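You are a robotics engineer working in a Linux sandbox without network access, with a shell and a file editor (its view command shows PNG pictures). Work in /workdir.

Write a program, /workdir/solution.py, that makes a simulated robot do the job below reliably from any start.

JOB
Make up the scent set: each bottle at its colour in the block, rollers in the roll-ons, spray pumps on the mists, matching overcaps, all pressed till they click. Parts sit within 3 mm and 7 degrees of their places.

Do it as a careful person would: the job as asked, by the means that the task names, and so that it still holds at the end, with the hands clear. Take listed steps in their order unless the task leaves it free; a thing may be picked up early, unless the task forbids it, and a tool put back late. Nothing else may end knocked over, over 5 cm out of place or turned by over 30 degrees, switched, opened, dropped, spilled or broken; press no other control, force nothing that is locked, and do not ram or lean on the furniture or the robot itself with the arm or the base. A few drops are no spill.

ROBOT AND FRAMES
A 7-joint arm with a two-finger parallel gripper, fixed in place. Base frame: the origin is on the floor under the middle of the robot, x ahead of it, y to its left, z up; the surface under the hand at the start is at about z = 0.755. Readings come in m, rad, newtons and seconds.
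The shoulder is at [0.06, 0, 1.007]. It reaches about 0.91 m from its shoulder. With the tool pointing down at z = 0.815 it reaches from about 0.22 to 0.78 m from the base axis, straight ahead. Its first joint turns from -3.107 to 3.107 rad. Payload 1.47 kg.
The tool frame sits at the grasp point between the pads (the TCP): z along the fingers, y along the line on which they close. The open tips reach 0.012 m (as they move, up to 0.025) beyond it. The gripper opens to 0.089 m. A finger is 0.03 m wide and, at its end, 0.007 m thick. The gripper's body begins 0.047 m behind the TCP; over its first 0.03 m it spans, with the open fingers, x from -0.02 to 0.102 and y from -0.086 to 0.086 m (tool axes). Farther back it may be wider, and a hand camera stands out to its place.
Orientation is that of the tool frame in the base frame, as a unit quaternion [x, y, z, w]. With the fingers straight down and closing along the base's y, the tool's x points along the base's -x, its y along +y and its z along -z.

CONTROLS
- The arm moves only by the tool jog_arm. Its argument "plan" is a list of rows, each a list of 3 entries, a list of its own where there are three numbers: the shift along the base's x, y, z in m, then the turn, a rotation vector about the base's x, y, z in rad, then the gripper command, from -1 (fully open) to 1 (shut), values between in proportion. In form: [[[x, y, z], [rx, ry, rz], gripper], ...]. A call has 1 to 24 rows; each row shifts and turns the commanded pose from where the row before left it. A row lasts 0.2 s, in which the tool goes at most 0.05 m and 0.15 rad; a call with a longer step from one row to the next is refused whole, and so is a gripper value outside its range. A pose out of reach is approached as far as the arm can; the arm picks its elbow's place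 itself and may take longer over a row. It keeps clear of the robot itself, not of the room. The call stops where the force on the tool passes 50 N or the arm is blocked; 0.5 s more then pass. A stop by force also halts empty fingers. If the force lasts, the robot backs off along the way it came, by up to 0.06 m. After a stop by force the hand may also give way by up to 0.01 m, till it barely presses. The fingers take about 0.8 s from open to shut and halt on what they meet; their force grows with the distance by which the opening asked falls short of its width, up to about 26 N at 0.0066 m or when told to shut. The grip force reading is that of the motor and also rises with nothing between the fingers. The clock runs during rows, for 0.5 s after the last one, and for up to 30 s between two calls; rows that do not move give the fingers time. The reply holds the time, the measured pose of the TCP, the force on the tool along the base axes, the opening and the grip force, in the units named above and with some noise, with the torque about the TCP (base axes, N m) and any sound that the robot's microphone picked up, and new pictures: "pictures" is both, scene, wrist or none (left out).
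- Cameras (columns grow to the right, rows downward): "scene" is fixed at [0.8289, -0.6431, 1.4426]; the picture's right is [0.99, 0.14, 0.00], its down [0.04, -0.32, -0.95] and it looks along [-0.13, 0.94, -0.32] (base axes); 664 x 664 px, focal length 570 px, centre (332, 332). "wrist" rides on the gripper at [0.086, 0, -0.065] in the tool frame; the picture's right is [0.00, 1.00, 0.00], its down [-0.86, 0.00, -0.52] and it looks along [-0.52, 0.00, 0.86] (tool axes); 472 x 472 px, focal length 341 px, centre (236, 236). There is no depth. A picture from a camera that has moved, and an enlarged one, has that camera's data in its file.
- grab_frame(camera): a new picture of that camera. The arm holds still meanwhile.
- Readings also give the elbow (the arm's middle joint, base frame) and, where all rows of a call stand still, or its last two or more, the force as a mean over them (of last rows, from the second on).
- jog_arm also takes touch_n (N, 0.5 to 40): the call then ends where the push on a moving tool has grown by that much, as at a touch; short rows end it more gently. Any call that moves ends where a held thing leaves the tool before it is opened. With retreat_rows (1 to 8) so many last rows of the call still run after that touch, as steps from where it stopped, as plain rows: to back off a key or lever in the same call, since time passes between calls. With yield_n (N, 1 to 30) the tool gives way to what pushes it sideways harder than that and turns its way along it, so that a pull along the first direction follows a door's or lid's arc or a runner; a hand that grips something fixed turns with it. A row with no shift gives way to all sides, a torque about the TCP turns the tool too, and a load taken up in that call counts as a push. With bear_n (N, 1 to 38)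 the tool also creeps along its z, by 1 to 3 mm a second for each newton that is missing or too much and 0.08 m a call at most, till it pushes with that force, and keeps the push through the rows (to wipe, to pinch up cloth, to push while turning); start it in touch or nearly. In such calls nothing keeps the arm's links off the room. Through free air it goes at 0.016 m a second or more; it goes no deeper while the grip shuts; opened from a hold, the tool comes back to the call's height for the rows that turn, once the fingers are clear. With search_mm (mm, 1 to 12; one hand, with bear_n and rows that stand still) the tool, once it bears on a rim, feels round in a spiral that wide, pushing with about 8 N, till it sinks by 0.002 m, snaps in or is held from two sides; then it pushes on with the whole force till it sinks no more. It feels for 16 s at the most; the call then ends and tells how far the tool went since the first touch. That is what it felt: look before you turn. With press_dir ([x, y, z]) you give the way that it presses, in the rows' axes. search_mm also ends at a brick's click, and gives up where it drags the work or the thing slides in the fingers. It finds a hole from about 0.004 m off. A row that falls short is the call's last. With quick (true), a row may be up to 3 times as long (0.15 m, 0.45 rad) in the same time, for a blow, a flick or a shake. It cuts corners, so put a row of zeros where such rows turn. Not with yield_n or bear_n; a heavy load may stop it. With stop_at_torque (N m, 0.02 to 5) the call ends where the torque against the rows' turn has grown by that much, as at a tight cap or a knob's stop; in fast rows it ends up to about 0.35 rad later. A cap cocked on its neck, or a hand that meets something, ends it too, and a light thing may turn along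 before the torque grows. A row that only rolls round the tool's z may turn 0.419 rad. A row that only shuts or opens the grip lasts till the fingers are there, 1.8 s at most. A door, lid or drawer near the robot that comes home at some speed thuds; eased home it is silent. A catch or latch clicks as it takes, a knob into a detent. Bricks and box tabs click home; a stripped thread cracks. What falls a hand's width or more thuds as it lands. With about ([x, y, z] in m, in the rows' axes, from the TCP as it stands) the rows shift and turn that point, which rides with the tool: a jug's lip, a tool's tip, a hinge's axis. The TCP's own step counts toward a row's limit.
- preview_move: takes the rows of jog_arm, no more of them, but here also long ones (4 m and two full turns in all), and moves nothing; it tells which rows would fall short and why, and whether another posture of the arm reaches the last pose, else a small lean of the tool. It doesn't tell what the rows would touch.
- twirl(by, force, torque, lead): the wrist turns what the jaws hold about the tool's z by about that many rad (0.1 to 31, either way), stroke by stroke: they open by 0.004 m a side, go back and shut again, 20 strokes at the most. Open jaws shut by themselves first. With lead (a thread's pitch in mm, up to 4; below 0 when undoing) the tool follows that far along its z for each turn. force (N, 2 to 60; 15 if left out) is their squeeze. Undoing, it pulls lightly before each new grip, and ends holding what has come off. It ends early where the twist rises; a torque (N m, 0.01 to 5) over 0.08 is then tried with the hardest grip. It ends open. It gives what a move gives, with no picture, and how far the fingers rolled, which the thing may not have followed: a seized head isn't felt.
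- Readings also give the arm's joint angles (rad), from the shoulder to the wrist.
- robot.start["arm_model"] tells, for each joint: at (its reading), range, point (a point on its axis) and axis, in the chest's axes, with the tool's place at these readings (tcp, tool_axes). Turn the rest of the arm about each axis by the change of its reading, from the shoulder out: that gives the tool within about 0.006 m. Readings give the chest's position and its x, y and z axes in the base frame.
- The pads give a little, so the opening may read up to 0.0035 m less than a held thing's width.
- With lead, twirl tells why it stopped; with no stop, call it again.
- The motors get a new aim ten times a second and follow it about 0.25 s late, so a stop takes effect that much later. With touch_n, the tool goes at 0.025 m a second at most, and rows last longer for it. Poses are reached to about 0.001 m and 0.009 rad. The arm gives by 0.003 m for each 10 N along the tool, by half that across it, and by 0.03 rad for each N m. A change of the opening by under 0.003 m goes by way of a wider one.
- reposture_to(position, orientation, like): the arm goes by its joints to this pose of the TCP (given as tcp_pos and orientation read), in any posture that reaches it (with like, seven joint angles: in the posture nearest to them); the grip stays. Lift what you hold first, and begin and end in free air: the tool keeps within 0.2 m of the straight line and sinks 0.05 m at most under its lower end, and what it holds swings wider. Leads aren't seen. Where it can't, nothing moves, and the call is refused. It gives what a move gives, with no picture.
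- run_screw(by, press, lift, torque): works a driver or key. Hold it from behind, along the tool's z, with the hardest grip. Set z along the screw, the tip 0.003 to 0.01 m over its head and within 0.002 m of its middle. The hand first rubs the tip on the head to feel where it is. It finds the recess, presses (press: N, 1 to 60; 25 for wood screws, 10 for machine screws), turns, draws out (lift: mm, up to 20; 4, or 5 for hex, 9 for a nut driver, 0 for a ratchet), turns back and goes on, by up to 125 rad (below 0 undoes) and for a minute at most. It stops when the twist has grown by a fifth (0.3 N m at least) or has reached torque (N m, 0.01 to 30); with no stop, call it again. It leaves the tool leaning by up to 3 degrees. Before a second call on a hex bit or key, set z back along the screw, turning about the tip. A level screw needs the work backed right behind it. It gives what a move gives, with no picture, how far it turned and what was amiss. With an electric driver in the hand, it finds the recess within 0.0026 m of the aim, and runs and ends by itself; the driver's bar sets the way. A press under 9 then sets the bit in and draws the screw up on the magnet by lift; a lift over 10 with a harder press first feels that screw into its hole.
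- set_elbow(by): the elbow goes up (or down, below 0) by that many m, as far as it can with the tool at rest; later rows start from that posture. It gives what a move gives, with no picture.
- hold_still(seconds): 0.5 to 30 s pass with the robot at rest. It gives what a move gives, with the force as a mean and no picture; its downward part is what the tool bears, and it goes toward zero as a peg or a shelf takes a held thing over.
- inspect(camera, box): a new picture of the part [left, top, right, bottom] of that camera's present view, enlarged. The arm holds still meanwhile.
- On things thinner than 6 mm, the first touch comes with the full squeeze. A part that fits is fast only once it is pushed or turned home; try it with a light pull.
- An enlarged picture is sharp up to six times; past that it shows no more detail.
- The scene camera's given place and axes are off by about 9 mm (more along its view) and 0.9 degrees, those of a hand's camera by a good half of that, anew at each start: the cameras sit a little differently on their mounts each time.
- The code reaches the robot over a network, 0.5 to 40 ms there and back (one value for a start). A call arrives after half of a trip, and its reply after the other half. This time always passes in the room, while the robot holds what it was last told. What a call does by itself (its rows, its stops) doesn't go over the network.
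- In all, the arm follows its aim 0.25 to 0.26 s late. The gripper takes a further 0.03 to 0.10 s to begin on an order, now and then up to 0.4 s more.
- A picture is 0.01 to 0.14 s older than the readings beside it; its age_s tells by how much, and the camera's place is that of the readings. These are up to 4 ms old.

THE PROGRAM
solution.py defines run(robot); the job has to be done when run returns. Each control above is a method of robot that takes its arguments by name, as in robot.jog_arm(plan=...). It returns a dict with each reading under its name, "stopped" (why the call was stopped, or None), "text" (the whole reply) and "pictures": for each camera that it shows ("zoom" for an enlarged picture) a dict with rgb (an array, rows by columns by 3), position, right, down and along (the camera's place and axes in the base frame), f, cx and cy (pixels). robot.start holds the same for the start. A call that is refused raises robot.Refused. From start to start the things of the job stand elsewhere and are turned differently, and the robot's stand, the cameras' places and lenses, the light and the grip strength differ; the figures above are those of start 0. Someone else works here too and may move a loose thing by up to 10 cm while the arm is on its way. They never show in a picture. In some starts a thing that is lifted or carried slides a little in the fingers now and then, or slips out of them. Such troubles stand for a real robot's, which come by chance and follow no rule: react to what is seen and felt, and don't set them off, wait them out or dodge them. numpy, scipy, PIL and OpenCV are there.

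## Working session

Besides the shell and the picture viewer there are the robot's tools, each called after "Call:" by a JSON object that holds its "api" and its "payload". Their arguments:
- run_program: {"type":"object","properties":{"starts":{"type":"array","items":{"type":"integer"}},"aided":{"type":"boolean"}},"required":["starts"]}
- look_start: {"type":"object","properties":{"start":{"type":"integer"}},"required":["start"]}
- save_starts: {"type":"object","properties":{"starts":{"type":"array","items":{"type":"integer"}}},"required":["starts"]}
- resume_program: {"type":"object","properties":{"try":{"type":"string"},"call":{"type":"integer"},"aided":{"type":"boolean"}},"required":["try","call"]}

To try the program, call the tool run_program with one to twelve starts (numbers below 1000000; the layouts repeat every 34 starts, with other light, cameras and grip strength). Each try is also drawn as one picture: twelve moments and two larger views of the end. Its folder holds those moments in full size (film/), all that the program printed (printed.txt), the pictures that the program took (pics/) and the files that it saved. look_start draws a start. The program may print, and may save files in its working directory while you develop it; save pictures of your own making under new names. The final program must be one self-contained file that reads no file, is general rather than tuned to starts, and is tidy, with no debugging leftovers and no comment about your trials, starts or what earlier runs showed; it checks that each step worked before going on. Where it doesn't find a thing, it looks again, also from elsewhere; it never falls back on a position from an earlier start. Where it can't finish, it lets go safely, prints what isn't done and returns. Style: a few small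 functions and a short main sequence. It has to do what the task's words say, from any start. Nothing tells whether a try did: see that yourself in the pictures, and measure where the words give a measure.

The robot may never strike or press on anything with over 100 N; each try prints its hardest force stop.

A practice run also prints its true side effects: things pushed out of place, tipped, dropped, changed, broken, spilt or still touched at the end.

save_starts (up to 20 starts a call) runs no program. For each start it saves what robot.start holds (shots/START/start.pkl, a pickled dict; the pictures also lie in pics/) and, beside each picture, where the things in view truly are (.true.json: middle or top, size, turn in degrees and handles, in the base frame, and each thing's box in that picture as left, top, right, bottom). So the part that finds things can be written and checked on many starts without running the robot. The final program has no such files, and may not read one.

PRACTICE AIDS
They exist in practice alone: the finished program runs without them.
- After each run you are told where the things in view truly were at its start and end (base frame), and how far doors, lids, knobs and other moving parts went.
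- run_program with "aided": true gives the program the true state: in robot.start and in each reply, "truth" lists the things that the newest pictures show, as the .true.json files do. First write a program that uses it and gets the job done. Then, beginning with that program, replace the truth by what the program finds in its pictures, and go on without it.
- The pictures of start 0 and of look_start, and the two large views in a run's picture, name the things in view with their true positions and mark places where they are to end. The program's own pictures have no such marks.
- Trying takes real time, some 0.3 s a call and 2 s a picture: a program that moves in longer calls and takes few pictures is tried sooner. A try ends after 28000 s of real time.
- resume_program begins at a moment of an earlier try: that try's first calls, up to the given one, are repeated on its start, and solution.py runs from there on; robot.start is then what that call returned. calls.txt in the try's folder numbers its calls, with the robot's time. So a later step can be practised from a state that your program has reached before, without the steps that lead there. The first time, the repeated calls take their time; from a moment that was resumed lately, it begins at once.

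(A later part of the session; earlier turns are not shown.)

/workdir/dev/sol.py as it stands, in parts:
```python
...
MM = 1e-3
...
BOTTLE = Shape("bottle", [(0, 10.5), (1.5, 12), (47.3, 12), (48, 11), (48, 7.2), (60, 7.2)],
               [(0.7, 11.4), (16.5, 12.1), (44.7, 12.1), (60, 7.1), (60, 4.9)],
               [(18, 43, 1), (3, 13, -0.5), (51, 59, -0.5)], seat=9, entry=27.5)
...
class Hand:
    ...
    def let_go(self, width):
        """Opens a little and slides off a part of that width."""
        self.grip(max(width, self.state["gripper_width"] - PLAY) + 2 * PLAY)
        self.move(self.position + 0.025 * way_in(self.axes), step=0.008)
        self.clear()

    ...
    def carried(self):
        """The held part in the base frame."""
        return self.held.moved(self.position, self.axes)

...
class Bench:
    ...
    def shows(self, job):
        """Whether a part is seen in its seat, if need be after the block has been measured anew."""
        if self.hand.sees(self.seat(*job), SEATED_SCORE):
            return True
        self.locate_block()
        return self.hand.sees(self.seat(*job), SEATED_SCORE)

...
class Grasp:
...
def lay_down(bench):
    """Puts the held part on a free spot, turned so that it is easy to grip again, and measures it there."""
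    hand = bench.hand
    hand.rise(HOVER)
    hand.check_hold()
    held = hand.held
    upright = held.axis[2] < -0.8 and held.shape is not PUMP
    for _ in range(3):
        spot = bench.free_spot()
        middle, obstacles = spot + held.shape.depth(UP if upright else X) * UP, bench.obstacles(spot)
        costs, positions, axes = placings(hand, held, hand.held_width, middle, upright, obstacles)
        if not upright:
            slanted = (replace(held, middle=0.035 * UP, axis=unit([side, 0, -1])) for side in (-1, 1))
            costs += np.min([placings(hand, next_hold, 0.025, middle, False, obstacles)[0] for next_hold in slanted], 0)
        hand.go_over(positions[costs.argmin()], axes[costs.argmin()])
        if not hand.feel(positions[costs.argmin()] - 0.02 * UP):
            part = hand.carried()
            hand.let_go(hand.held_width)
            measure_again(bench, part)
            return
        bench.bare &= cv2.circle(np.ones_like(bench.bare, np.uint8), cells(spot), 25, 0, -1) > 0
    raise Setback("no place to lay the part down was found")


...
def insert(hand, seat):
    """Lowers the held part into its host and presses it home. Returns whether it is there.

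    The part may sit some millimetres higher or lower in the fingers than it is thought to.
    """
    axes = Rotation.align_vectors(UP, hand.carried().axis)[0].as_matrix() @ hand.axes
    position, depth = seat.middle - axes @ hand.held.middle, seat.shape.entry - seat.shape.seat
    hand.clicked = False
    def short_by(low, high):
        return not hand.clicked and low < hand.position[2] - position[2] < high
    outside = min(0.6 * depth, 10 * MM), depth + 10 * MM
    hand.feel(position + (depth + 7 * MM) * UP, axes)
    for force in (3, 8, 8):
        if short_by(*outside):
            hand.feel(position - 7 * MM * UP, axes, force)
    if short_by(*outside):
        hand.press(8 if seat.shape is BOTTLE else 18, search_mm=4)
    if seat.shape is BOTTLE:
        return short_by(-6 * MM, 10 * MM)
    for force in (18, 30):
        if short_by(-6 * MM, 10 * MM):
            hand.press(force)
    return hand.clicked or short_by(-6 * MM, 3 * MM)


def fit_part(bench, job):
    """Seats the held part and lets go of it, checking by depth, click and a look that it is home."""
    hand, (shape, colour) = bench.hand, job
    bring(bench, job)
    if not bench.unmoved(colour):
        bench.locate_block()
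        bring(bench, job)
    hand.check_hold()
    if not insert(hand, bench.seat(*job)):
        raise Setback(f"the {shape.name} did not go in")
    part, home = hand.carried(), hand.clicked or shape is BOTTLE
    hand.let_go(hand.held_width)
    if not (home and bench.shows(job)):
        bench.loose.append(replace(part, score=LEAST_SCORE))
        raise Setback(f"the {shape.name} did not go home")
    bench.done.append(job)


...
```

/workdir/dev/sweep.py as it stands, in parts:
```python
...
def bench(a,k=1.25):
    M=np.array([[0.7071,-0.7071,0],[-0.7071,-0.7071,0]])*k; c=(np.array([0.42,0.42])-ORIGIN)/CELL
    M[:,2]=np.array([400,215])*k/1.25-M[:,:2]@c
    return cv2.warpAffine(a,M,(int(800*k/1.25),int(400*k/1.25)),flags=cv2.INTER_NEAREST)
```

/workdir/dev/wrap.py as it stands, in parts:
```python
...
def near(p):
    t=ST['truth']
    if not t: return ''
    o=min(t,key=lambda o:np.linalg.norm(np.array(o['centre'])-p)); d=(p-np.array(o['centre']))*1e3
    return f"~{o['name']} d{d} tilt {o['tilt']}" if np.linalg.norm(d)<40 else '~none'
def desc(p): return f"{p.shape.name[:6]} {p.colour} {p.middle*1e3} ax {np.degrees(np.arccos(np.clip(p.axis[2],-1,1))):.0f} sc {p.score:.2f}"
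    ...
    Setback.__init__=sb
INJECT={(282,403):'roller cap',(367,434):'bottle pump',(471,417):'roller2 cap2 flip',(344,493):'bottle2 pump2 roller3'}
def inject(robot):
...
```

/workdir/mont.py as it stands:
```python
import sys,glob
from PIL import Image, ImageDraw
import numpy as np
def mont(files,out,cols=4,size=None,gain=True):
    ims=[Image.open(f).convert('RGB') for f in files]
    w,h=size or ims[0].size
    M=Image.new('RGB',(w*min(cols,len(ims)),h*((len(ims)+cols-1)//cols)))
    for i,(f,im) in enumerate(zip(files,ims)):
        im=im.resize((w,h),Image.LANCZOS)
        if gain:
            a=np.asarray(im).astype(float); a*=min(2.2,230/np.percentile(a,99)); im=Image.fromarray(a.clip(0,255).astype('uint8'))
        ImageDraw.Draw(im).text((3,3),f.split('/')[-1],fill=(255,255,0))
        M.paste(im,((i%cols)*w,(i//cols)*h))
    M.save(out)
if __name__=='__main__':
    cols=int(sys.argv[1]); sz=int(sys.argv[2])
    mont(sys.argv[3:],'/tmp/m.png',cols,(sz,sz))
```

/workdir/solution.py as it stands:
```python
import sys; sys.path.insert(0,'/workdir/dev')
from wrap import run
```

```bash
cd /workdir && python3 - <<'E'
p='dev/sol.py'; s=open(p).read()
a='''    return hand.clicked or short_by(-6 * MM, 3 * MM)
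'''
assert a in s; s=s.replace(a,'''    return hand.clicked
''')
a='''    part, home = hand.carried(), hand.clicked or shape is BOTTLE
    hand.let_go(hand.held_width)
    if not (home and bench.shows(job)):
'''
assert a in s; s=s.replace(a,'''    part = hand.carried()
    hand.let_go(hand.held_width)
    if not bench.shows(job):
''')
open(p,'w').write(s)
p='dev/wrap.py'; s=open(p).read()
s=s.replace("tilt {o['tilt']}","tilt {o.get('tilt')}").replace("'roller2 cap2 flip'","'roller2 cap2'")
open(p,'w').write(s)
E
cp dev/sol.py dev/sol_v10.py; cp dev/sol.py solution.py; python3 -c "import solution"; python3 -m pyflakes solution.py 2>/dev/null
```

```text
(no output)
```

Call:
{"api": "run_program", "payload": {"starts": [357,358,359,360,361,362,363,364,365,366,367,368]}}

```text
start 357: the program ran to its end; ended at 804 s after 660 calls; force stops 0; side effects: none; picture: runs/021_start357/film.png
truly, at the start (base frame, m): walnut scent block middle [0.415, 0.398, 0.768], turned 157.0 degrees; pink scent bottle middle [0.259, 0.672, 0.785], turned 167.0 degrees; blue scent bottle middle [0.255, 0.475, 0.785], turned 54.0 degrees; yellow scent bottle middle [0.263, 0.557, 0.794], turned 171.0 degrees; purple scent bottle middle [0.145, 0.52, 0.794], turned -150.0 degrees; green scent bottle middle [0.123, 0.579, 0.794], turned 135.0 degrees; roller ball plug middle [0.763, 0.073, 0.767], turned 177.0 degrees; spray pump middle [0.56, 0.101, 0.764], turned -139.0 degrees; roller ball plug middle [0.291, 0.363, 0.767], turned -87.0 degrees; spray pump middle [0.606, 0.066, 0.764], turned 128.0 degrees; roller ball plug middle [0.789, 0.1, 0.767], turned -168.0 degrees; pink overcap middle [0.667, 0.185, 0.78], turned -134.0 degrees; blue overcap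 middle [0.604, 0.344, 0.773], turned 55.0 degrees; yellow overcap middle [0.716, 0.15, 0.78], turned -45.0 degrees; purple overcap middle [0.682, 0.294, 0.773], turned -110.0 degrees; green overcap middle [0.645, 0.221, 0.78], turned -45.0 degrees
truly, at the end (base frame, m): walnut scent block middle [0.415, 0.398, 0.768], turned 157.0 degrees; pink scent bottle middle [0.502, 0.348, 0.794], turned 93.0 degrees; blue scent bottle middle [0.456, 0.368, 0.794], turned -20.0 degrees; yellow scent bottle middle [0.41, 0.387, 0.794], turned 102.0 degrees; purple scent bottle middle [0.364, 0.406, 0.794], turned -165.0 degrees; green scent bottle middle [0.318, 0.426, 0.794], turned 44.0 degrees; pink overcap middle [0.502, 0.348, 0.829], turned -73.0 degrees; blue overcap middle [0.456, 0.368, 0.831], turned 11.0 degrees; yellow overcap middle [0.41, 0.387, 0.829], turned -39.0 degrees; purple overcap middle [0.364, 0.406, 0.831], turned -140.0 degrees; green overcap middle [0.318, 0.426, 0.829], turned -44.0 degrees; small funnel middle [0.484, 0.562, 0.78], turned -45.0 degrees; kitchen scale tare button middle [0.625, 0.406, 0.774], slid to -0.0 (shut 0.0, open 0.002); kitchen scale middle [0.647, 0.506, 0.764], turned -45.0 degrees; empty spare bottle middle [0.421, 0.675, 0.79], turned 115.0 degrees; empty spare bottle middle [0.363, 0.675, 0.79], turned -5.0 degrees
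truly, parts that move: kitchen scale tare button slides from 0 (shut) to 2 (open) mm: -0 at the start, -0 to -0 on the way, -0 at the end

start 358: the program ran to its end; ended at 1025 s after 849 calls; force stops 0; side effects: none; picture: runs/021_start358/film.png
truly, at the start (base frame, m): walnut scent block middle [0.292, 0.446, 0.768], turned -46.0 degrees; pink scent bottle middle [0.18, 0.716, 0.776], turned -178.0 degrees; blue scent bottle middle [0.174, 0.56, 0.794], turned 99.0 degrees; yellow scent bottle middle [0.189, 0.633, 0.794], turned 120.0 degrees; purple scent bottle middle [0.105, 0.494, 0.785], turned -161.0 degrees; green scent bottle middle [0.038, 0.776, 0.785], turned -58.0 degrees; roller ball plug middle [0.671, 0.135, 0.767], turned 2.0 degrees; spray pump middle [0.479, 0.16, 0.773], turned 168.0 degrees; roller ball plug middle [0.425, 0.439, 0.767], turned 68.0 degrees; spray pump middle [0.511, 0.066, 0.764], turned 54.0 degrees; roller ball plug middle [0.598, 0.301, 0.767], turned -42.0 degrees; pink overcap middle [0.583, 0.231, 0.78], turned -33.0 degrees; blue overcap middle [0.454, 0.314, 0.782], turned 170.0 degrees; yellow overcap middle [0.585, 0.171, 0.78], turned -46.0 degrees; purple overcap middle [0.555, 0.353, 0.773], turned 27.0 degrees; green overcap middle [0.559, 0.31, 0.767], turned -45.0 degrees
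truly, at the end (base frame, m): walnut scent block middle [0.292, 0.446, 0.768], turned -46.0 degrees; pink scent bottle middle [0.231, 0.527, 0.794], turned 124.0 degrees; blue scent bottle middle [0.266, 0.491, 0.794], turned 86.0 degrees; yellow scent bottle middle [0.3, 0.455, 0.794], turned 150.0 degrees; purple scent bottle middle [0.335, 0.419, 0.794], turned -147.0 degrees; green scent bottle middle [0.369, 0.382, 0.794], turned -25.0 degrees; pink overcap middle [0.231, 0.527, 0.829], turned 42.0 degrees; blue overcap middle [0.266, 0.491, 0.831], turned -159.0 degrees; yellow overcap middle [0.3, 0.455, 0.829], turned 29.0 degrees; purple overcap middle [0.335, 0.419, 0.831], turned -138.0 degrees; green overcap middle [0.369, 0.382, 0.829], turned 44.0 degrees; small funnel middle [0.378, 0.598, 0.78], turned -45.0 degrees; scent bottle board middle [0.113, 0.636, 0.762], turned -45.0 degrees; kitchen scale tare button middle [0.519, 0.441, 0.774], slid to -0.0 (shut 0.0, open 0.002); empty spare bottle middle [0.257, 0.711, 0.79], turned -5.0 degrees; closure board middle [0.516, 0.234, 0.782], turned -45.0 degrees
truly, parts that move: kitchen scale tare button slides from 0 (shut) to 2 (open) mm: -0 at the start, -0 to -0 on the way, -0 at the end
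Setback: the roller is no longer where it was.

start 359: the program ran to its end; ended at 783 s after 650 calls; force stops 0; side effects: none; picture: runs/021_start359/film.png
truly, at the start (base frame, m): walnut scent block middle [0.37, 0.385, 0.768], turned 103.0 degrees; pink scent bottle middle [0.22, 0.657, 0.785], turned 121.0 degrees; blue scent bottle middle [0.17, 0.412, 0.785], turned 35.0 degrees; yellow scent bottle middle [0.294, 0.595, 0.775], turned 51.0 degrees; purple scent bottle middle [0.158, 0.474, 0.785], turned 123.0 degrees; green scent bottle middle [0.042, 0.629, 0.785], turned -96.0 degrees; roller ball plug middle [0.578, 0.228, 0.776], turned -131.0 degrees; spray pump middle [0.6, 0.104, 0.8], turned -45.0 degrees; roller ball plug middle [0.541, 0.331, 0.767], turned -68.0 degrees; spray pump middle [0.616, 0.05, 0.773], turned 47.0 degrees; roller ball plug middle [0.615, -0.01, 0.767], turned 83.0 degrees; pink overcap middle [0.686, 0.175, 0.771], turned 120.0 degrees; blue overcap middle [0.539, 0.256, 0.782], turned -45.0 degrees; yellow overcap middle [0.655, 0.135, 0.78], turned 54.0 degrees; purple overcap middle [0.614, 0.294, 0.773], turned -154.0 degrees; green overcap middle [0.61, 0.185, 0.78], turned -45.0 degrees
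truly, at the end (base frame, m): walnut scent block middle [0.37, 0.385, 0.768], turned 103.0 degrees; pink scent bottle middle [0.382, 0.285, 0.794], turned 107.0 degrees; blue scent bottle middle [0.37, 0.335, 0.794], turned 6.0 degrees; yellow scent bottle middle [0.358, 0.383, 0.794], turned 1.0 degrees; purple scent bottle middle [0.346, 0.432, 0.794], turned 107.0 degrees; green scent bottle middle [0.334, 0.48, 0.794], turned -123.0 degrees; pink overcap middle [0.382, 0.285, 0.829], turned 178.0 degrees; blue overcap middle [0.37, 0.335, 0.831], turned -30.0 degrees; yellow overcap middle [0.358, 0.383, 0.829], turned 116.0 degrees; purple overcap middle [0.346, 0.432, 0.831], turned -109.0 degrees; green overcap middle [0.334, 0.48, 0.829], turned -1.0 degrees; small funnel middle [0.449, 0.527, 0.78], turned -45.0 degrees; kitchen scale tare button middle [0.59, 0.371, 0.774], slid to -0.0 (shut 0.0, open 0.002); empty spare bottle middle [0.328, 0.64, 0.79], turned -5.0 degrees; empty spare bottle middle [0.386, 0.64, 0.79], turned 115.0 degrees; scent bottle board middle [0.184, 0.566, 0.762], turned -45.0 degrees
truly, parts that move: kitchen scale tare button slides from 0 (shut) to 2 (open) mm: -0 at the start, -0 to -0 on the way, -0 at the end

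start 360: the program ran to its end; ended at 771 s after 623 calls; force stops 0; side effects: none; picture: runs/021_start360/film.png
truly, at the start (base frame, m): walnut scent block middle [0.298, 0.508, 0.768], turned -48.0 degrees; pink scent bottle middle [0.053, 0.737, 0.794], turned 161.0 degrees; blue scent bottle middle [-0.017, 0.601, 0.785], turned 0.0 degrees; yellow scent bottle middle [0.17, 0.675, 0.794], turned -40.0 degrees; purple scent bottle middle [0.03, 0.652, 0.794], turned -148.0 degrees; green scent bottle middle [-0.041, 0.75, 0.785], turned -33.0 degrees; roller ball plug middle [0.649, 0.141, 0.767], turned 113.0 degrees; spray pump middle [0.419, 0.151, 0.764], turned -164.0 degrees; roller ball plug middle [0.198, 0.427, 0.767], turned 64.0 degrees; spray pump middle [0.493, 0.12, 0.764], turned 25.0 degrees; roller ball plug middle [0.559, 0.341, 0.767], turned 105.0 degrees; pink overcap middle [0.515, 0.216, 0.78], turned 74.0 degrees; blue overcap middle [0.473, 0.411, 0.773], turned 49.0 degrees; yellow overcap middle [0.609, 0.262, 0.771], turned -159.0 degrees; purple overcap middle [0.425, 0.353, 0.782], turned 18.0 degrees; green overcap middle [0.524, 0.367, 0.771], turned 125.0 degrees
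truly, at the end (base frame, m): walnut scent block middle [0.298, 0.508, 0.768], turned -48.0 degrees; pink scent bottle middle [0.241, 0.591, 0.794], turned 146.0 degrees; blue scent bottle middle [0.273, 0.553, 0.794], turned 3.0 degrees; yellow scent bottle middle [0.307, 0.516, 0.794], turned -55.0 degrees; purple scent bottle middle [0.341, 0.479, 0.794], turned -148.0 degrees; green scent bottle middle [0.375, 0.442, 0.794], turned -38.0 degrees; pink overcap middle [0.241, 0.591, 0.829], turned 119.0 degrees; blue overcap middle [0.273, 0.553, 0.831], turned 109.0 degrees; yellow overcap middle [0.307, 0.516, 0.829], turned -98.0 degrees; purple overcap middle [0.341, 0.479, 0.831], turned 48.0 degrees; green overcap middle [0.375, 0.442, 0.829], turned -174.0 degrees; small funnel middle [0.343, 0.633, 0.78], turned -45.0 degrees; scent bottle board middle [0.094, 0.682, 0.762], turned -33.0 degrees; empty spare bottle middle [0.222, 0.746, 0.79], turned -5.0 degrees; empty spare bottle middle [0.28, 0.746, 0.79], turned 115.0 degrees; bottle rack middle [0.251, 0.746, 0.766], turned -45.0 degrees
truly, parts that move: kitchen scale tare button slides from 0 (shut) to 2 (open) mm: -0 at the start, -0 to -0 on the way, -0 at the end; dropper teat slides from 0 (shut) to 2 (open) mm: -0 at the start, -0 to -0 on the way, -0 at the end; heat knob turns from 0 (shut) to 180 (open) degrees: 0 at the start, 0 to 0 on the way, 0 at the end; stir knob turns from 0 (shut) to 180 (open) degrees: 0 at the start, 0 to 0 on the way, 0 at the end

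start 361: the program ran to its end; ended at 1132 s after 925 calls; force stops 0; side effects: none; picture: runs/021_start361/film.png
truly, at the start (base frame, m): walnut scent block middle [0.471, 0.417, 0.768], turned -46.0 degrees; pink scent bottle middle [0.309, 0.697, 0.767], turned -39.0 degrees; blue scent bottle middle [0.252, 0.507, 0.794], turned 180.0 degrees; yellow scent bottle middle [0.283, 0.593, 0.794], turned -90.0 degrees; purple scent bottle middle [0.131, 0.528, 0.785], turned -137.0 degrees; green scent bottle middle [0.145, 0.688, 0.785], turned -90.0 degrees; roller ball plug middle [0.493, 0.224, 0.767], turned 121.0 degrees; spray pump middle [0.648, 0.044, 0.764], turned -105.0 degrees; roller ball plug middle [0.81, 0.011, 0.767], turned 7.0 degrees; spray pump middle [0.727, 0.064, 0.773], turned 111.0 degrees; roller ball plug middle [0.44, 0.247, 0.767], turned -124.0 degrees; pink overcap middle [0.782, 0.171, 0.767], turned 129.0 degrees; blue overcap middle [0.625, 0.318, 0.773], turned -95.0 degrees; yellow overcap middle [0.751, 0.115, 0.78], turned -45.0 degrees; purple overcap middle [0.691, 0.277, 0.773], turned 155.0 degrees; green overcap middle [0.714, 0.194, 0.78], turned -79.0 degrees
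truly, at the end (base frame, m): walnut scent block middle [0.471, 0.417, 0.768], turned -46.0 degrees; pink scent bottle middle [0.41, 0.497, 0.794], turned -136.0 degrees; blue scent bottle middle [0.445, 0.461, 0.794], turned 152.0 degrees; yellow scent bottle middle [0.48, 0.425, 0.794], turned -66.0 degrees; purple scent bottle middle [0.515, 0.389, 0.794], turned 133.0 degrees; green scent bottle middle [0.55, 0.354, 0.794], turned -152.0 degrees; pink overcap middle [0.41, 0.497, 0.829], turned -2.0 degrees; blue overcap middle [0.445, 0.461, 0.831], turned -50.0 degrees; yellow overcap middle [0.48, 0.425, 0.829], turned 45.0 degrees; purple overcap middle [0.515, 0.389, 0.831], turned 94.0 degrees; green overcap middle [0.55, 0.354, 0.829], turned -111.0 degrees; small funnel middle [0.52, 0.527, 0.78], turned -45.0 degrees; kitchen scale tare button middle [0.66, 0.371, 0.774], slid to -0.0 (shut 0.0, open 0.002); scent bottle board middle [0.262, 0.591, 0.762], turned -53.0 degrees; empty spare bottle middle [0.398, 0.64, 0.79], turned -5.0 degrees; empty spare bottle middle [0.457, 0.64, 0.79], turned 115.0 degrees
truly, parts that move: kitchen scale tare button slides from 0 (shut) to 2 (open) mm: -0 at the start, -0 to -0 on the way, -0 at the end
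Setback: the part slipped out of the fingers.

start 362: the program ran to its end; ended at 850 s after 678 calls; force stops 0; side effects: none; picture: runs/021_start362/film.png
truly, at the start (base frame, m): walnut scent block middle [0.394, 0.389, 0.768], turned -40.0 degrees; pink scent bottle middle [0.254, 0.629, 0.785], turned 167.0 degrees; blue scent bottle middle [0.133, 0.475, 0.785], turned 32.0 degrees; yellow scent bottle middle [0.27, 0.569, 0.794], turned 159.0 degrees; purple scent bottle middle [0.128, 0.549, 0.794], turned -123.0 degrees; green scent bottle middle [0.021, 0.593, 0.785], turned -163.0 degrees; roller ball plug middle [0.521, 0.054, 0.767], turned 135.0 degrees; spray pump middle [0.624, 0.075, 0.773], turned -42.0 degrees; roller ball plug middle [0.659, 0.203, 0.767], turned 89.0 degrees; spray pump middle [0.59, 0.014, 0.765], turned -59.0 degrees; roller ball plug middle [0.508, 0.201, 0.776], turned 167.0 degrees; pink overcap middle [0.608, 0.148, 0.78], turned 95.0 degrees; blue overcap middle [0.559, 0.311, 0.773], turned 57.0 degrees; yellow overcap middle [0.748, 0.108, 0.771], turned -145.0 degrees; purple overcap middle [0.598, 0.276, 0.773], turned 6.0 degrees; green overcap middle [0.631, 0.237, 0.771], turned -92.0 degrees
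truly, at the end (base frame, m): walnut scent block middle [0.394, 0.389, 0.768], turned -40.0 degrees; pink scent bottle middle [0.326, 0.463, 0.794], turned -163.0 degrees; blue scent bottle middle [0.364, 0.431, 0.794], turned 62.0 degrees; yellow scent bottle middle [0.402, 0.398, 0.794], turned 121.0 degrees; purple scent bottle middle [0.44, 0.365, 0.794], turned 130.0 degrees; green scent bottle middle [0.478, 0.334, 0.794], turned 92.0 degrees; pink overcap middle [0.326, 0.463, 0.829], turned -175.0 degrees; blue overcap middle [0.364, 0.431, 0.831], turned 147.0 degrees; yellow overcap middle [0.402, 0.398, 0.829], turned -57.0 degrees; purple overcap middle [0.44, 0.365, 0.831], turned 35.0 degrees; green overcap middle [0.478, 0.334, 0.829], turned -137.0 degrees; small funnel middle [0.449, 0.527, 0.78], turned -45.0 degrees; scent bottle board middle [0.184, 0.566, 0.762], turned -45.0 degrees; closure board middle [0.588, 0.135, 0.782], turned -45.0 degrees; empty spare bottle middle [0.328, 0.64, 0.79], turned -5.0 degrees; kitchen scale middle [0.611, 0.47, 0.764], turned -45.0 degrees

start 363: the program ran to its end; ended at 830 s after 657 calls; force stops 0; side effects: none; picture: runs/021_start363/film.png
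truly, at the start (base frame, m): walnut scent block middle [0.404, 0.483, 0.768], turned -40.0 degrees; pink scent bottle middle [0.181, 0.684, 0.794], turned -45.0 degrees; blue scent bottle middle [0.207, 0.464, 0.785], turned 99.0 degrees; yellow scent bottle middle [0.309, 0.637, 0.785], turned -31.0 degrees; purple scent bottle middle [0.161, 0.614, 0.794], turned -45.0 degrees; green scent bottle middle [0.119, 0.55, 0.785], turned -128.0 degrees; roller ball plug middle [0.455, 0.234, 0.767], turned -71.0 degrees; spray pump middle [0.546, 0.137, 0.764], turned 26.0 degrees; roller ball plug middle [0.442, 0.349, 0.762], turned -139.0 degrees; spray pump middle [0.593, 0.116, 0.764], turned -132.0 degrees; roller ball plug middle [0.641, 0.348, 0.767], turned -153.0 degrees; pink overcap middle [0.639, 0.2, 0.78], turned -134.0 degrees; blue overcap middle [0.558, 0.288, 0.782], turned -136.0 degrees; yellow overcap middle [0.658, 0.166, 0.78], turned -45.0 degrees; purple overcap middle [0.613, 0.295, 0.782], turned -61.0 degrees; green overcap middle [0.577, 0.232, 0.78], turned -21.0 degrees
truly, at the end (base frame, m): walnut scent block middle [0.404, 0.483, 0.768], turned -40.0 degrees; pink scent bottle middle [0.335, 0.557, 0.794], turned -60.0 degrees; blue scent bottle middle [0.374, 0.525, 0.794], turned 129.0 degrees; yellow scent bottle middle [0.412, 0.492, 0.794], turned -3.0 degrees; purple scent bottle middle [0.45, 0.46, 0.794], turned -77.0 degrees; green scent bottle middle [0.489, 0.428, 0.794], turned 128.0 degrees; pink overcap middle [0.335, 0.557, 0.829], turned -44.0 degrees; blue overcap middle [0.374, 0.525, 0.831], turned -75.0 degrees; yellow overcap middle [0.412, 0.492, 0.829], turned 105.0 degrees; purple overcap middle [0.45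, 0.46, 0.831], turned -77.0 degrees; green overcap middle [0.489, 0.428, 0.829], turned -65.0 degrees; small funnel middle [0.449, 0.598, 0.78], turned -45.0 degrees; kitchen scale tare button middle [0.59, 0.441, 0.774], slid to -0.0 (shut 0.0, open 0.002); scent bottle board middle [0.184, 0.636, 0.762], turned -45.0 degrees; closure board middle [0.587, 0.234, 0.782], turned -45.0 degrees; empty spare bottle middle [0.328, 0.711, 0.79], turned -5.0 degrees
truly, parts that move: kitchen scale tare button slides from 0 (shut) to 2 (open) mm: -0 at the start, -0 to -0 on the way, -0 at the end

start 364: the program ran to its end; ended at 900 s after 741 calls; force stops 0; side effects: none; picture: runs/021_start364/film.png
truly, at the start (base frame, m): walnut scent block middle [0.414, 0.475, 0.768], turned -69.0 degrees; pink scent bottle middle [0.273, 0.722, 0.794], turned 32.0 degrees; blue scent bottle middle [0.182, 0.552, 0.785], turned -157.0 degrees; yellow scent bottle middle [0.287, 0.671, 0.794], turned -42.0 degrees; purple scent bottle middle [0.231, 0.523, 0.785], turned -136.0 degrees; green scent bottle middle [0.178, 0.72, 0.794], turned 177.0 degrees; roller ball plug middle [0.357, 0.366, 0.767], turned 43.0 degrees; spray pump middle [0.601, 0.202, 0.773], turned 45.0 degrees; roller ball plug middle [0.511, 0.212, 0.767], turned 149.0 degrees; spray pump middle [0.669, 0.143, 0.773], turned -120.0 degrees; roller ball plug middle [0.627, 0.121, 0.767], turned -143.0 degrees; pink overcap middle [0.705, 0.312, 0.771], turned 31.0 degrees; blue overcap middle [0.574, 0.362, 0.782], turned -45.0 degrees; yellow overcap middle [0.744, 0.233, 0.78], turned -102.0 degrees; purple overcap middle [0.633, 0.394, 0.773], turned -114.0 degrees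; green overcap middle [0.664, 0.336, 0.771], turned -30.0 degrees
truly, at the end (base frame, m): walnut scent block middle [0.414, 0.475, 0.768], turned -69.0 degrees; pink scent bottle middle [0.389, 0.573, 0.794], turned 17.0 degrees; blue scent bottle middle [0.407, 0.527, 0.794], turned -157.0 degrees; yellow scent bottle middle [0.425, 0.48, 0.794], turned -57.0 degrees; purple scent bottle middle [0.443, 0.433, 0.794], turned -136.0 degrees; green scent bottle middle [0.461, 0.386, 0.794], turned 150.0 degrees; pink overcap middle [0.389, 0.573, 0.829], turned 75.0 degrees; blue overcap middle [0.407, 0.527, 0.831], turned -15.0 degrees; yellow overcap middle [0.425, 0.48, 0.829], turned -27.0 degrees; purple overcap middle [0.443, 0.433, 0.831], turned -70.0 degrees; green overcap middle [0.461, 0.386, 0.829], turned 17.0 degrees; scent bottle board middle [0.24, 0.67, 0.762], turned -42.0 degrees; small funnel middle [0.484, 0.633, 0.78], turned -45.0 degrees; empty spare bottle middle [0.363, 0.746, 0.79], turned -5.0 degrees; kitchen scale tare button middle [0.625, 0.477, 0.774], slid to -0.0 (shut 0.0, open 0.002); empty spare bottle middle [0.421, 0.746, 0.79], turned 115.0 degrees
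truly, parts that move: kitchen scale tare button slides from 0 (shut) to 2 (open) mm: -0 at the start, -0 to -0 on the way, -0 at the end

start 365: the program ran to its end; ended at 1005 s after 823 calls; force stops 0; side effects: none; picture: runs/021_start365/film.png
truly, at the start (base frame, m): walnut scent block middle [0.358, 0.407, 0.768], turned -32.0 degrees; pink scent bottle middle [0.138, 0.691, 0.794], turned -173.0 degrees; blue scent bottle middle [0.234, 0.362, 0.785], turned -25.0 degrees; yellow scent bottle middle [0.276, 0.605, 0.785], turned 152.0 degrees; purple scent bottle middle [0.122, 0.477, 0.785], turned -2.0 degrees; green scent bottle middle [0.084, 0.671, 0.794], turned -96.0 degrees; roller ball plug middle [0.625, -0.031, 0.767], turned -56.0 degrees; spray pump middle [0.539, 0.15, 0.773], turned -59.0 degrees; roller ball plug middle [0.3, 0.277, 0.767], turned -11.0 degrees; spray pump middle [0.609, 0.073, 0.767], turned 45.0 degrees; roller ball plug middle [0.371, 0.217, 0.767], turned 172.0 degrees; pink overcap middle [0.619, 0.208, 0.78], turned -58.0 degrees; blue overcap middle [0.541, 0.289, 0.782], turned -63.0 degrees; yellow overcap middle [0.681, 0.2, 0.767], turned 136.0 degrees; purple overcap middle [0.6, 0.312, 0.773], turned 170.0 degrees; green overcap middle [0.556, 0.219, 0.78], turned -94.0 degrees
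truly, at the end (base frame, m): walnut scent block middle [0.358, 0.407, 0.768], turned -32.0 degrees; pink scent bottle middle [0.28, 0.471, 0.794], turned 162.0 degrees; blue scent bottle middle [0.323, 0.444, 0.794], turned 34.0 degrees; yellow scent bottle middle [0.365, 0.418, 0.794], turned 75.0 degrees; purple scent bottle middle [0.407, 0.391, 0.794], turned -92.0 degrees; green scent bottle middle [0.449, 0.365, 0.794], turned -141.0 degrees; pink overcap middle [0.28, 0.471, 0.829], turned 47.0 degrees; blue overcap middle [0.323, 0.444, 0.831], turned -4.0 degrees; yellow overcap middle [0.365, 0.418, 0.829], turned 46.0 degrees; purple overcap middle [0.407, 0.391, 0.831], turned 140.0 degrees; green overcap middle [0.449, 0.365, 0.829], turned -123.0 degrees; kitchen scale tare button middle [0.554, 0.406, 0.774], slid to -0.0 (shut 0.0, open 0.002); small funnel middle [0.413, 0.562, 0.78], turned -45.0 degrees; closure board middle [0.551, 0.198, 0.782], turned -45.0 degrees; scent bottle board middle [0.148, 0.601, 0.762], turned -45.0 degrees; kitchen scale middle [0.576, 0.506, 0.764], turned -45.0 degrees
truly, parts that move: kitchen scale tare button slides from 0 (shut) to 2 (open) mm: -0 at the start, -0 to -0 on the way, -0 at the end
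Setback: the roller is no longer where it was.

start 366: the program ran to its end; ended at 964 s after 742 calls; force stops 0; side effects: none; picture: runs/021_start366/film.png
truly, at the start (base frame, m): walnut scent block middle [0.321, 0.478, 0.768], turned -36.0 degrees; pink scent bottle middle [0.115, 0.772, 0.785], turned -21.0 degrees; blue scent bottle middle [0.092, 0.506, 0.767], turned -38.0 degrees; yellow scent bottle middle [0.233, 0.665, 0.776], turned -60.0 degrees; purple scent bottle middle [-0.009, 0.599, 0.785], turned 43.0 degrees; green scent bottle middle [0.054, 0.807, 0.785], turned 100.0 degrees; roller ball plug middle [0.48, 0.384, 0.767], turned -48.0 degrees; spray pump middle [0.521, 0.2, 0.773], turned -19.0 degrees; roller ball plug middle [0.196, 0.479, 0.767], turned -12.0 degrees; spray pump middle [0.496, 0.098, 0.764], turned -64.0 degrees; roller ball plug middle [0.402, 0.275, 0.776], turned 116.0 degrees; pink overcap middle [0.601, 0.279, 0.767], turned -48.0 degrees; blue overcap middle [0.469, 0.32, 0.782], turned -46.0 degrees; yellow overcap middle [0.581, 0.182, 0.78], turned -132.0 degrees; purple overcap middle [0.504, 0.285, 0.782], turned -46.0 degrees; green overcap middle [0.539, 0.249, 0.78], turned -46.0 degrees
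truly, at the end (base frame, m): walnut scent block middle [0.321, 0.478, 0.768], turned -36.0 degrees; pink scent bottle middle [0.248, 0.547, 0.794], turned -5.0 degrees; blue scent bottle middle [0.288, 0.517, 0.794], turned -90.0 degrees; yellow scent bottle middle [0.329, 0.488, 0.794], turned -73.0 degrees; purple scent bottle middle [0.369, 0.458, 0.794], turned 12.0 degrees; green scent bottle middle [0.409, 0.428, 0.794], turned -23.0 degrees; pink overcap middle [0.248, 0.547, 0.829], turned -13.0 degrees; blue overcap middle [0.288, 0.517, 0.831], turned 59.0 degrees; yellow overcap middle [0.329, 0.488, 0.829], turned -27.0 degrees; purple overcap middle [0.369, 0.458, 0.831], turned 59.0 degrees; green overcap middle [0.409, 0.428, 0.829], turned -76.0 degrees; small funnel middle [0.378, 0.598, 0.78], turned -45.0 degrees; kitchen scale tare button middle [0.519, 0.441, 0.774], slid to -0.0 (shut 0.0, open 0.002); scent bottle board middle [0.113, 0.636, 0.762], turned -45.0 degrees; closure board middle [0.516, 0.226, 0.782], turned -46.0 degrees; empty spare bottle middle [0.257, 0.711, 0.79], turned -5.0 degrees
truly, parts that move: kitchen scale tare button slides from 0 (shut) to 2 (open) mm: -0 at the start, -0 to -0 on the way, -0 at the end

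start 367: the program ran to its end; ended at 777 s after 617 calls; force stops 0; side effects: none; picture: runs/021_start367/film.png
truly, at the start (base frame, m): walnut scent block middle [0.29, 0.484, 0.768], turned -36.0 degrees; pink scent bottle middle [0.071, 0.767, 0.794], turned 102.0 degrees; blue scent bottle middle [0.153, 0.565, 0.777], turned 134.0 degrees; yellow scent bottle middle [0.096, 0.694, 0.794], turned -166.0 degrees; purple scent bottle middle [-0.03, 0.621, 0.785], turned -55.0 degrees; green scent bottle middle [-0.018, 0.694, 0.794], turned -25.0 degrees; roller ball plug middle [0.616, 0.246, 0.767], turned -17.0 degrees; spray pump middle [0.447, 0.159, 0.764], turned -99.0 degrees; roller ball plug middle [0.284, 0.309, 0.767], turned 151.0 degrees; spray pump middle [0.495, 0.122, 0.764], turned 141.0 degrees; roller ball plug middle [0.341, 0.249, 0.767], turned -153.0 degrees; pink overcap middle [0.533, 0.355, 0.771], turned 95.0 degrees; blue overcap middle [0.414, 0.357, 0.782], turned -42.0 degrees; yellow overcap middle [0.559, 0.196, 0.78], turned 109.0 degrees; purple overcap middle [0.498, 0.392, 0.773], turned 6.0 degrees; green overcap middle [0.477, 0.281, 0.78], turned 89.0 degrees
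truly, at the end (base frame, m): walnut scent block middle [0.29, 0.485, 0.768], turned -36.0 degrees; pink scent bottle middle [0.217, 0.554, 0.794], turned 88.0 degrees; blue scent bottle middle [0.257, 0.524, 0.794], turned 118.0 degrees; yellow scent bottle middle [0.297, 0.495, 0.794], turned 169.0 degrees; purple scent bottle middle [0.338, 0.465, 0.794], turned -40.0 degrees; green scent bottle middle [0.379, 0.435, 0.794], turned -55.0 degrees; pink overcap middle [0.217, 0.554, 0.829], turned 170.0 degrees; blue overcap middle [0.257, 0.524, 0.831], turned 4.0 degrees; yellow overcap middle [0.297, 0.495, 0.829], turned -147.0 degrees; purple overcap middle [0.338, 0.465, 0.831], turned 139.0 degrees; green overcap middle [0.379, 0.435, 0.829], turned 150.0 degrees; small funnel middle [0.343, 0.633, 0.78], turned -45.0 degrees; kitchen scale tare button middle [0.483, 0.477, 0.774], slid to -0.0 (shut 0.0, open 0.002); closure board middle [0.481, 0.269, 0.782], turned -45.0 degrees; kitchen scale middle [0.505, 0.576, 0.764], turned -45.0 degrees; scent bottle board middle [0.077, 0.691, 0.762], turned -45.0 degrees
truly, parts that move: kitchen scale tare button slides from 0 (shut) to 2 (open) mm: -0 at the start, -0 to -0 on the way, -0 at the end

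start 368: the program ran to its end; ended at 874 s after 701 calls; force stops 0; side effects: none; picture: runs/021_start368/film.png
truly, at the start (base frame, m): walnut scent block middle [0.344, 0.493, 0.768], turned -47.0 degrees; pink scent bottle middle [0.132, 0.685, 0.794], turned -48.0 degrees; blue scent bottle middle [0.137, 0.482, 0.785], turned 147.0 degrees; yellow scent bottle middle [0.135, 0.629, 0.794], turned 61.0 degrees; purple scent bottle middle [0.045, 0.542, 0.785], turned 100.0 degrees; green scent bottle middle [0.009, 0.717, 0.785], turned -1.0 degrees; roller ball plug middle [0.567, 0.318, 0.767], turned -69.0 degrees; spray pump middle [0.503, 0.114, 0.765], turned -5.0 degrees; roller ball plug middle [0.293, 0.413, 0.767], turned -88.0 degrees; spray pump middle [0.575, 0.118, 0.773], turned -67.0 degrees; roller ball plug middle [0.203, 0.444, 0.767], turned 26.0 degrees; pink overcap middle [0.602, 0.255, 0.767], turned 146.0 degrees; blue overcap middle [0.48, 0.394, 0.773], turned 30.0 degrees; yellow overcap middle [0.601, 0.163, 0.78], turned -154.0 degrees; purple overcap middle [0.532, 0.36, 0.773], turned 122.0 degrees; green overcap middle [0.548, 0.22, 0.78], turned -142.0 degrees
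truly, at the end (base frame, m): walnut scent block middle [0.344, 0.493, 0.768], turned -47.0 degrees; pink scent bottle middle [0.284, 0.575, 0.794], turned -65.0 degrees; blue scent bottle middle [0.319, 0.538, 0.794], turned 177.0 degrees; yellow scent bottle middle [0.353, 0.502, 0.794], turned 30.0 degrees; purple scent bottle middle [0.387, 0.465, 0.794], turned 115.0 degrees; green scent bottle middle [0.421, 0.428, 0.794], turned -46.0 degrees; pink overcap middle [0.284, 0.575, 0.829], turned 128.0 degrees; blue overcap middle [0.319, 0.538, 0.831], turned 135.0 degrees; yellow overcap middle [0.353, 0.502, 0.829], turned -78.0 degrees; purple overcap middle [0.387, 0.465, 0.831], turned -162.0 degrees; green overcap middle [0.421, 0.428, 0.829], turned -81.0 degrees; small funnel middle [0.378, 0.598, 0.78], turned -45.0 degrees; scent bottle board middle [0.132, 0.637, 0.762], turned -48.0 degrees; empty spare bottle middle [0.257, 0.711, 0.79], turned -5.0 degrees; empty spare bottle middle [0.316, 0.711, 0.79], turned 115.0 degrees; bottle rack middle [0.286, 0.711, 0.766], turned -45.0 degrees
```

```bash
cd /workdir; ls runs/021_start361/film; ls runs/021_start361; for s in 357 358 359 360 361 362 363 364 365 366 367 368; do ls runs/021_start$s/pics/*wrist.png | sort -t/ -k4 -n | tail -1; done > /tmp/l.txt; python3 mont.py 4 380 $(cat /tmp/l.txt)
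```

```text
00_0s.png
01_32s.png
02_77s.png
03_118s.png
04_184s.png
05_257s.png
06_396s.png
07_551s.png
08_681s.png
09_797s.png
10_982s.png
11_1132s.png
calls.txt
film
film.png
pics
printed.txt
solution.py
```

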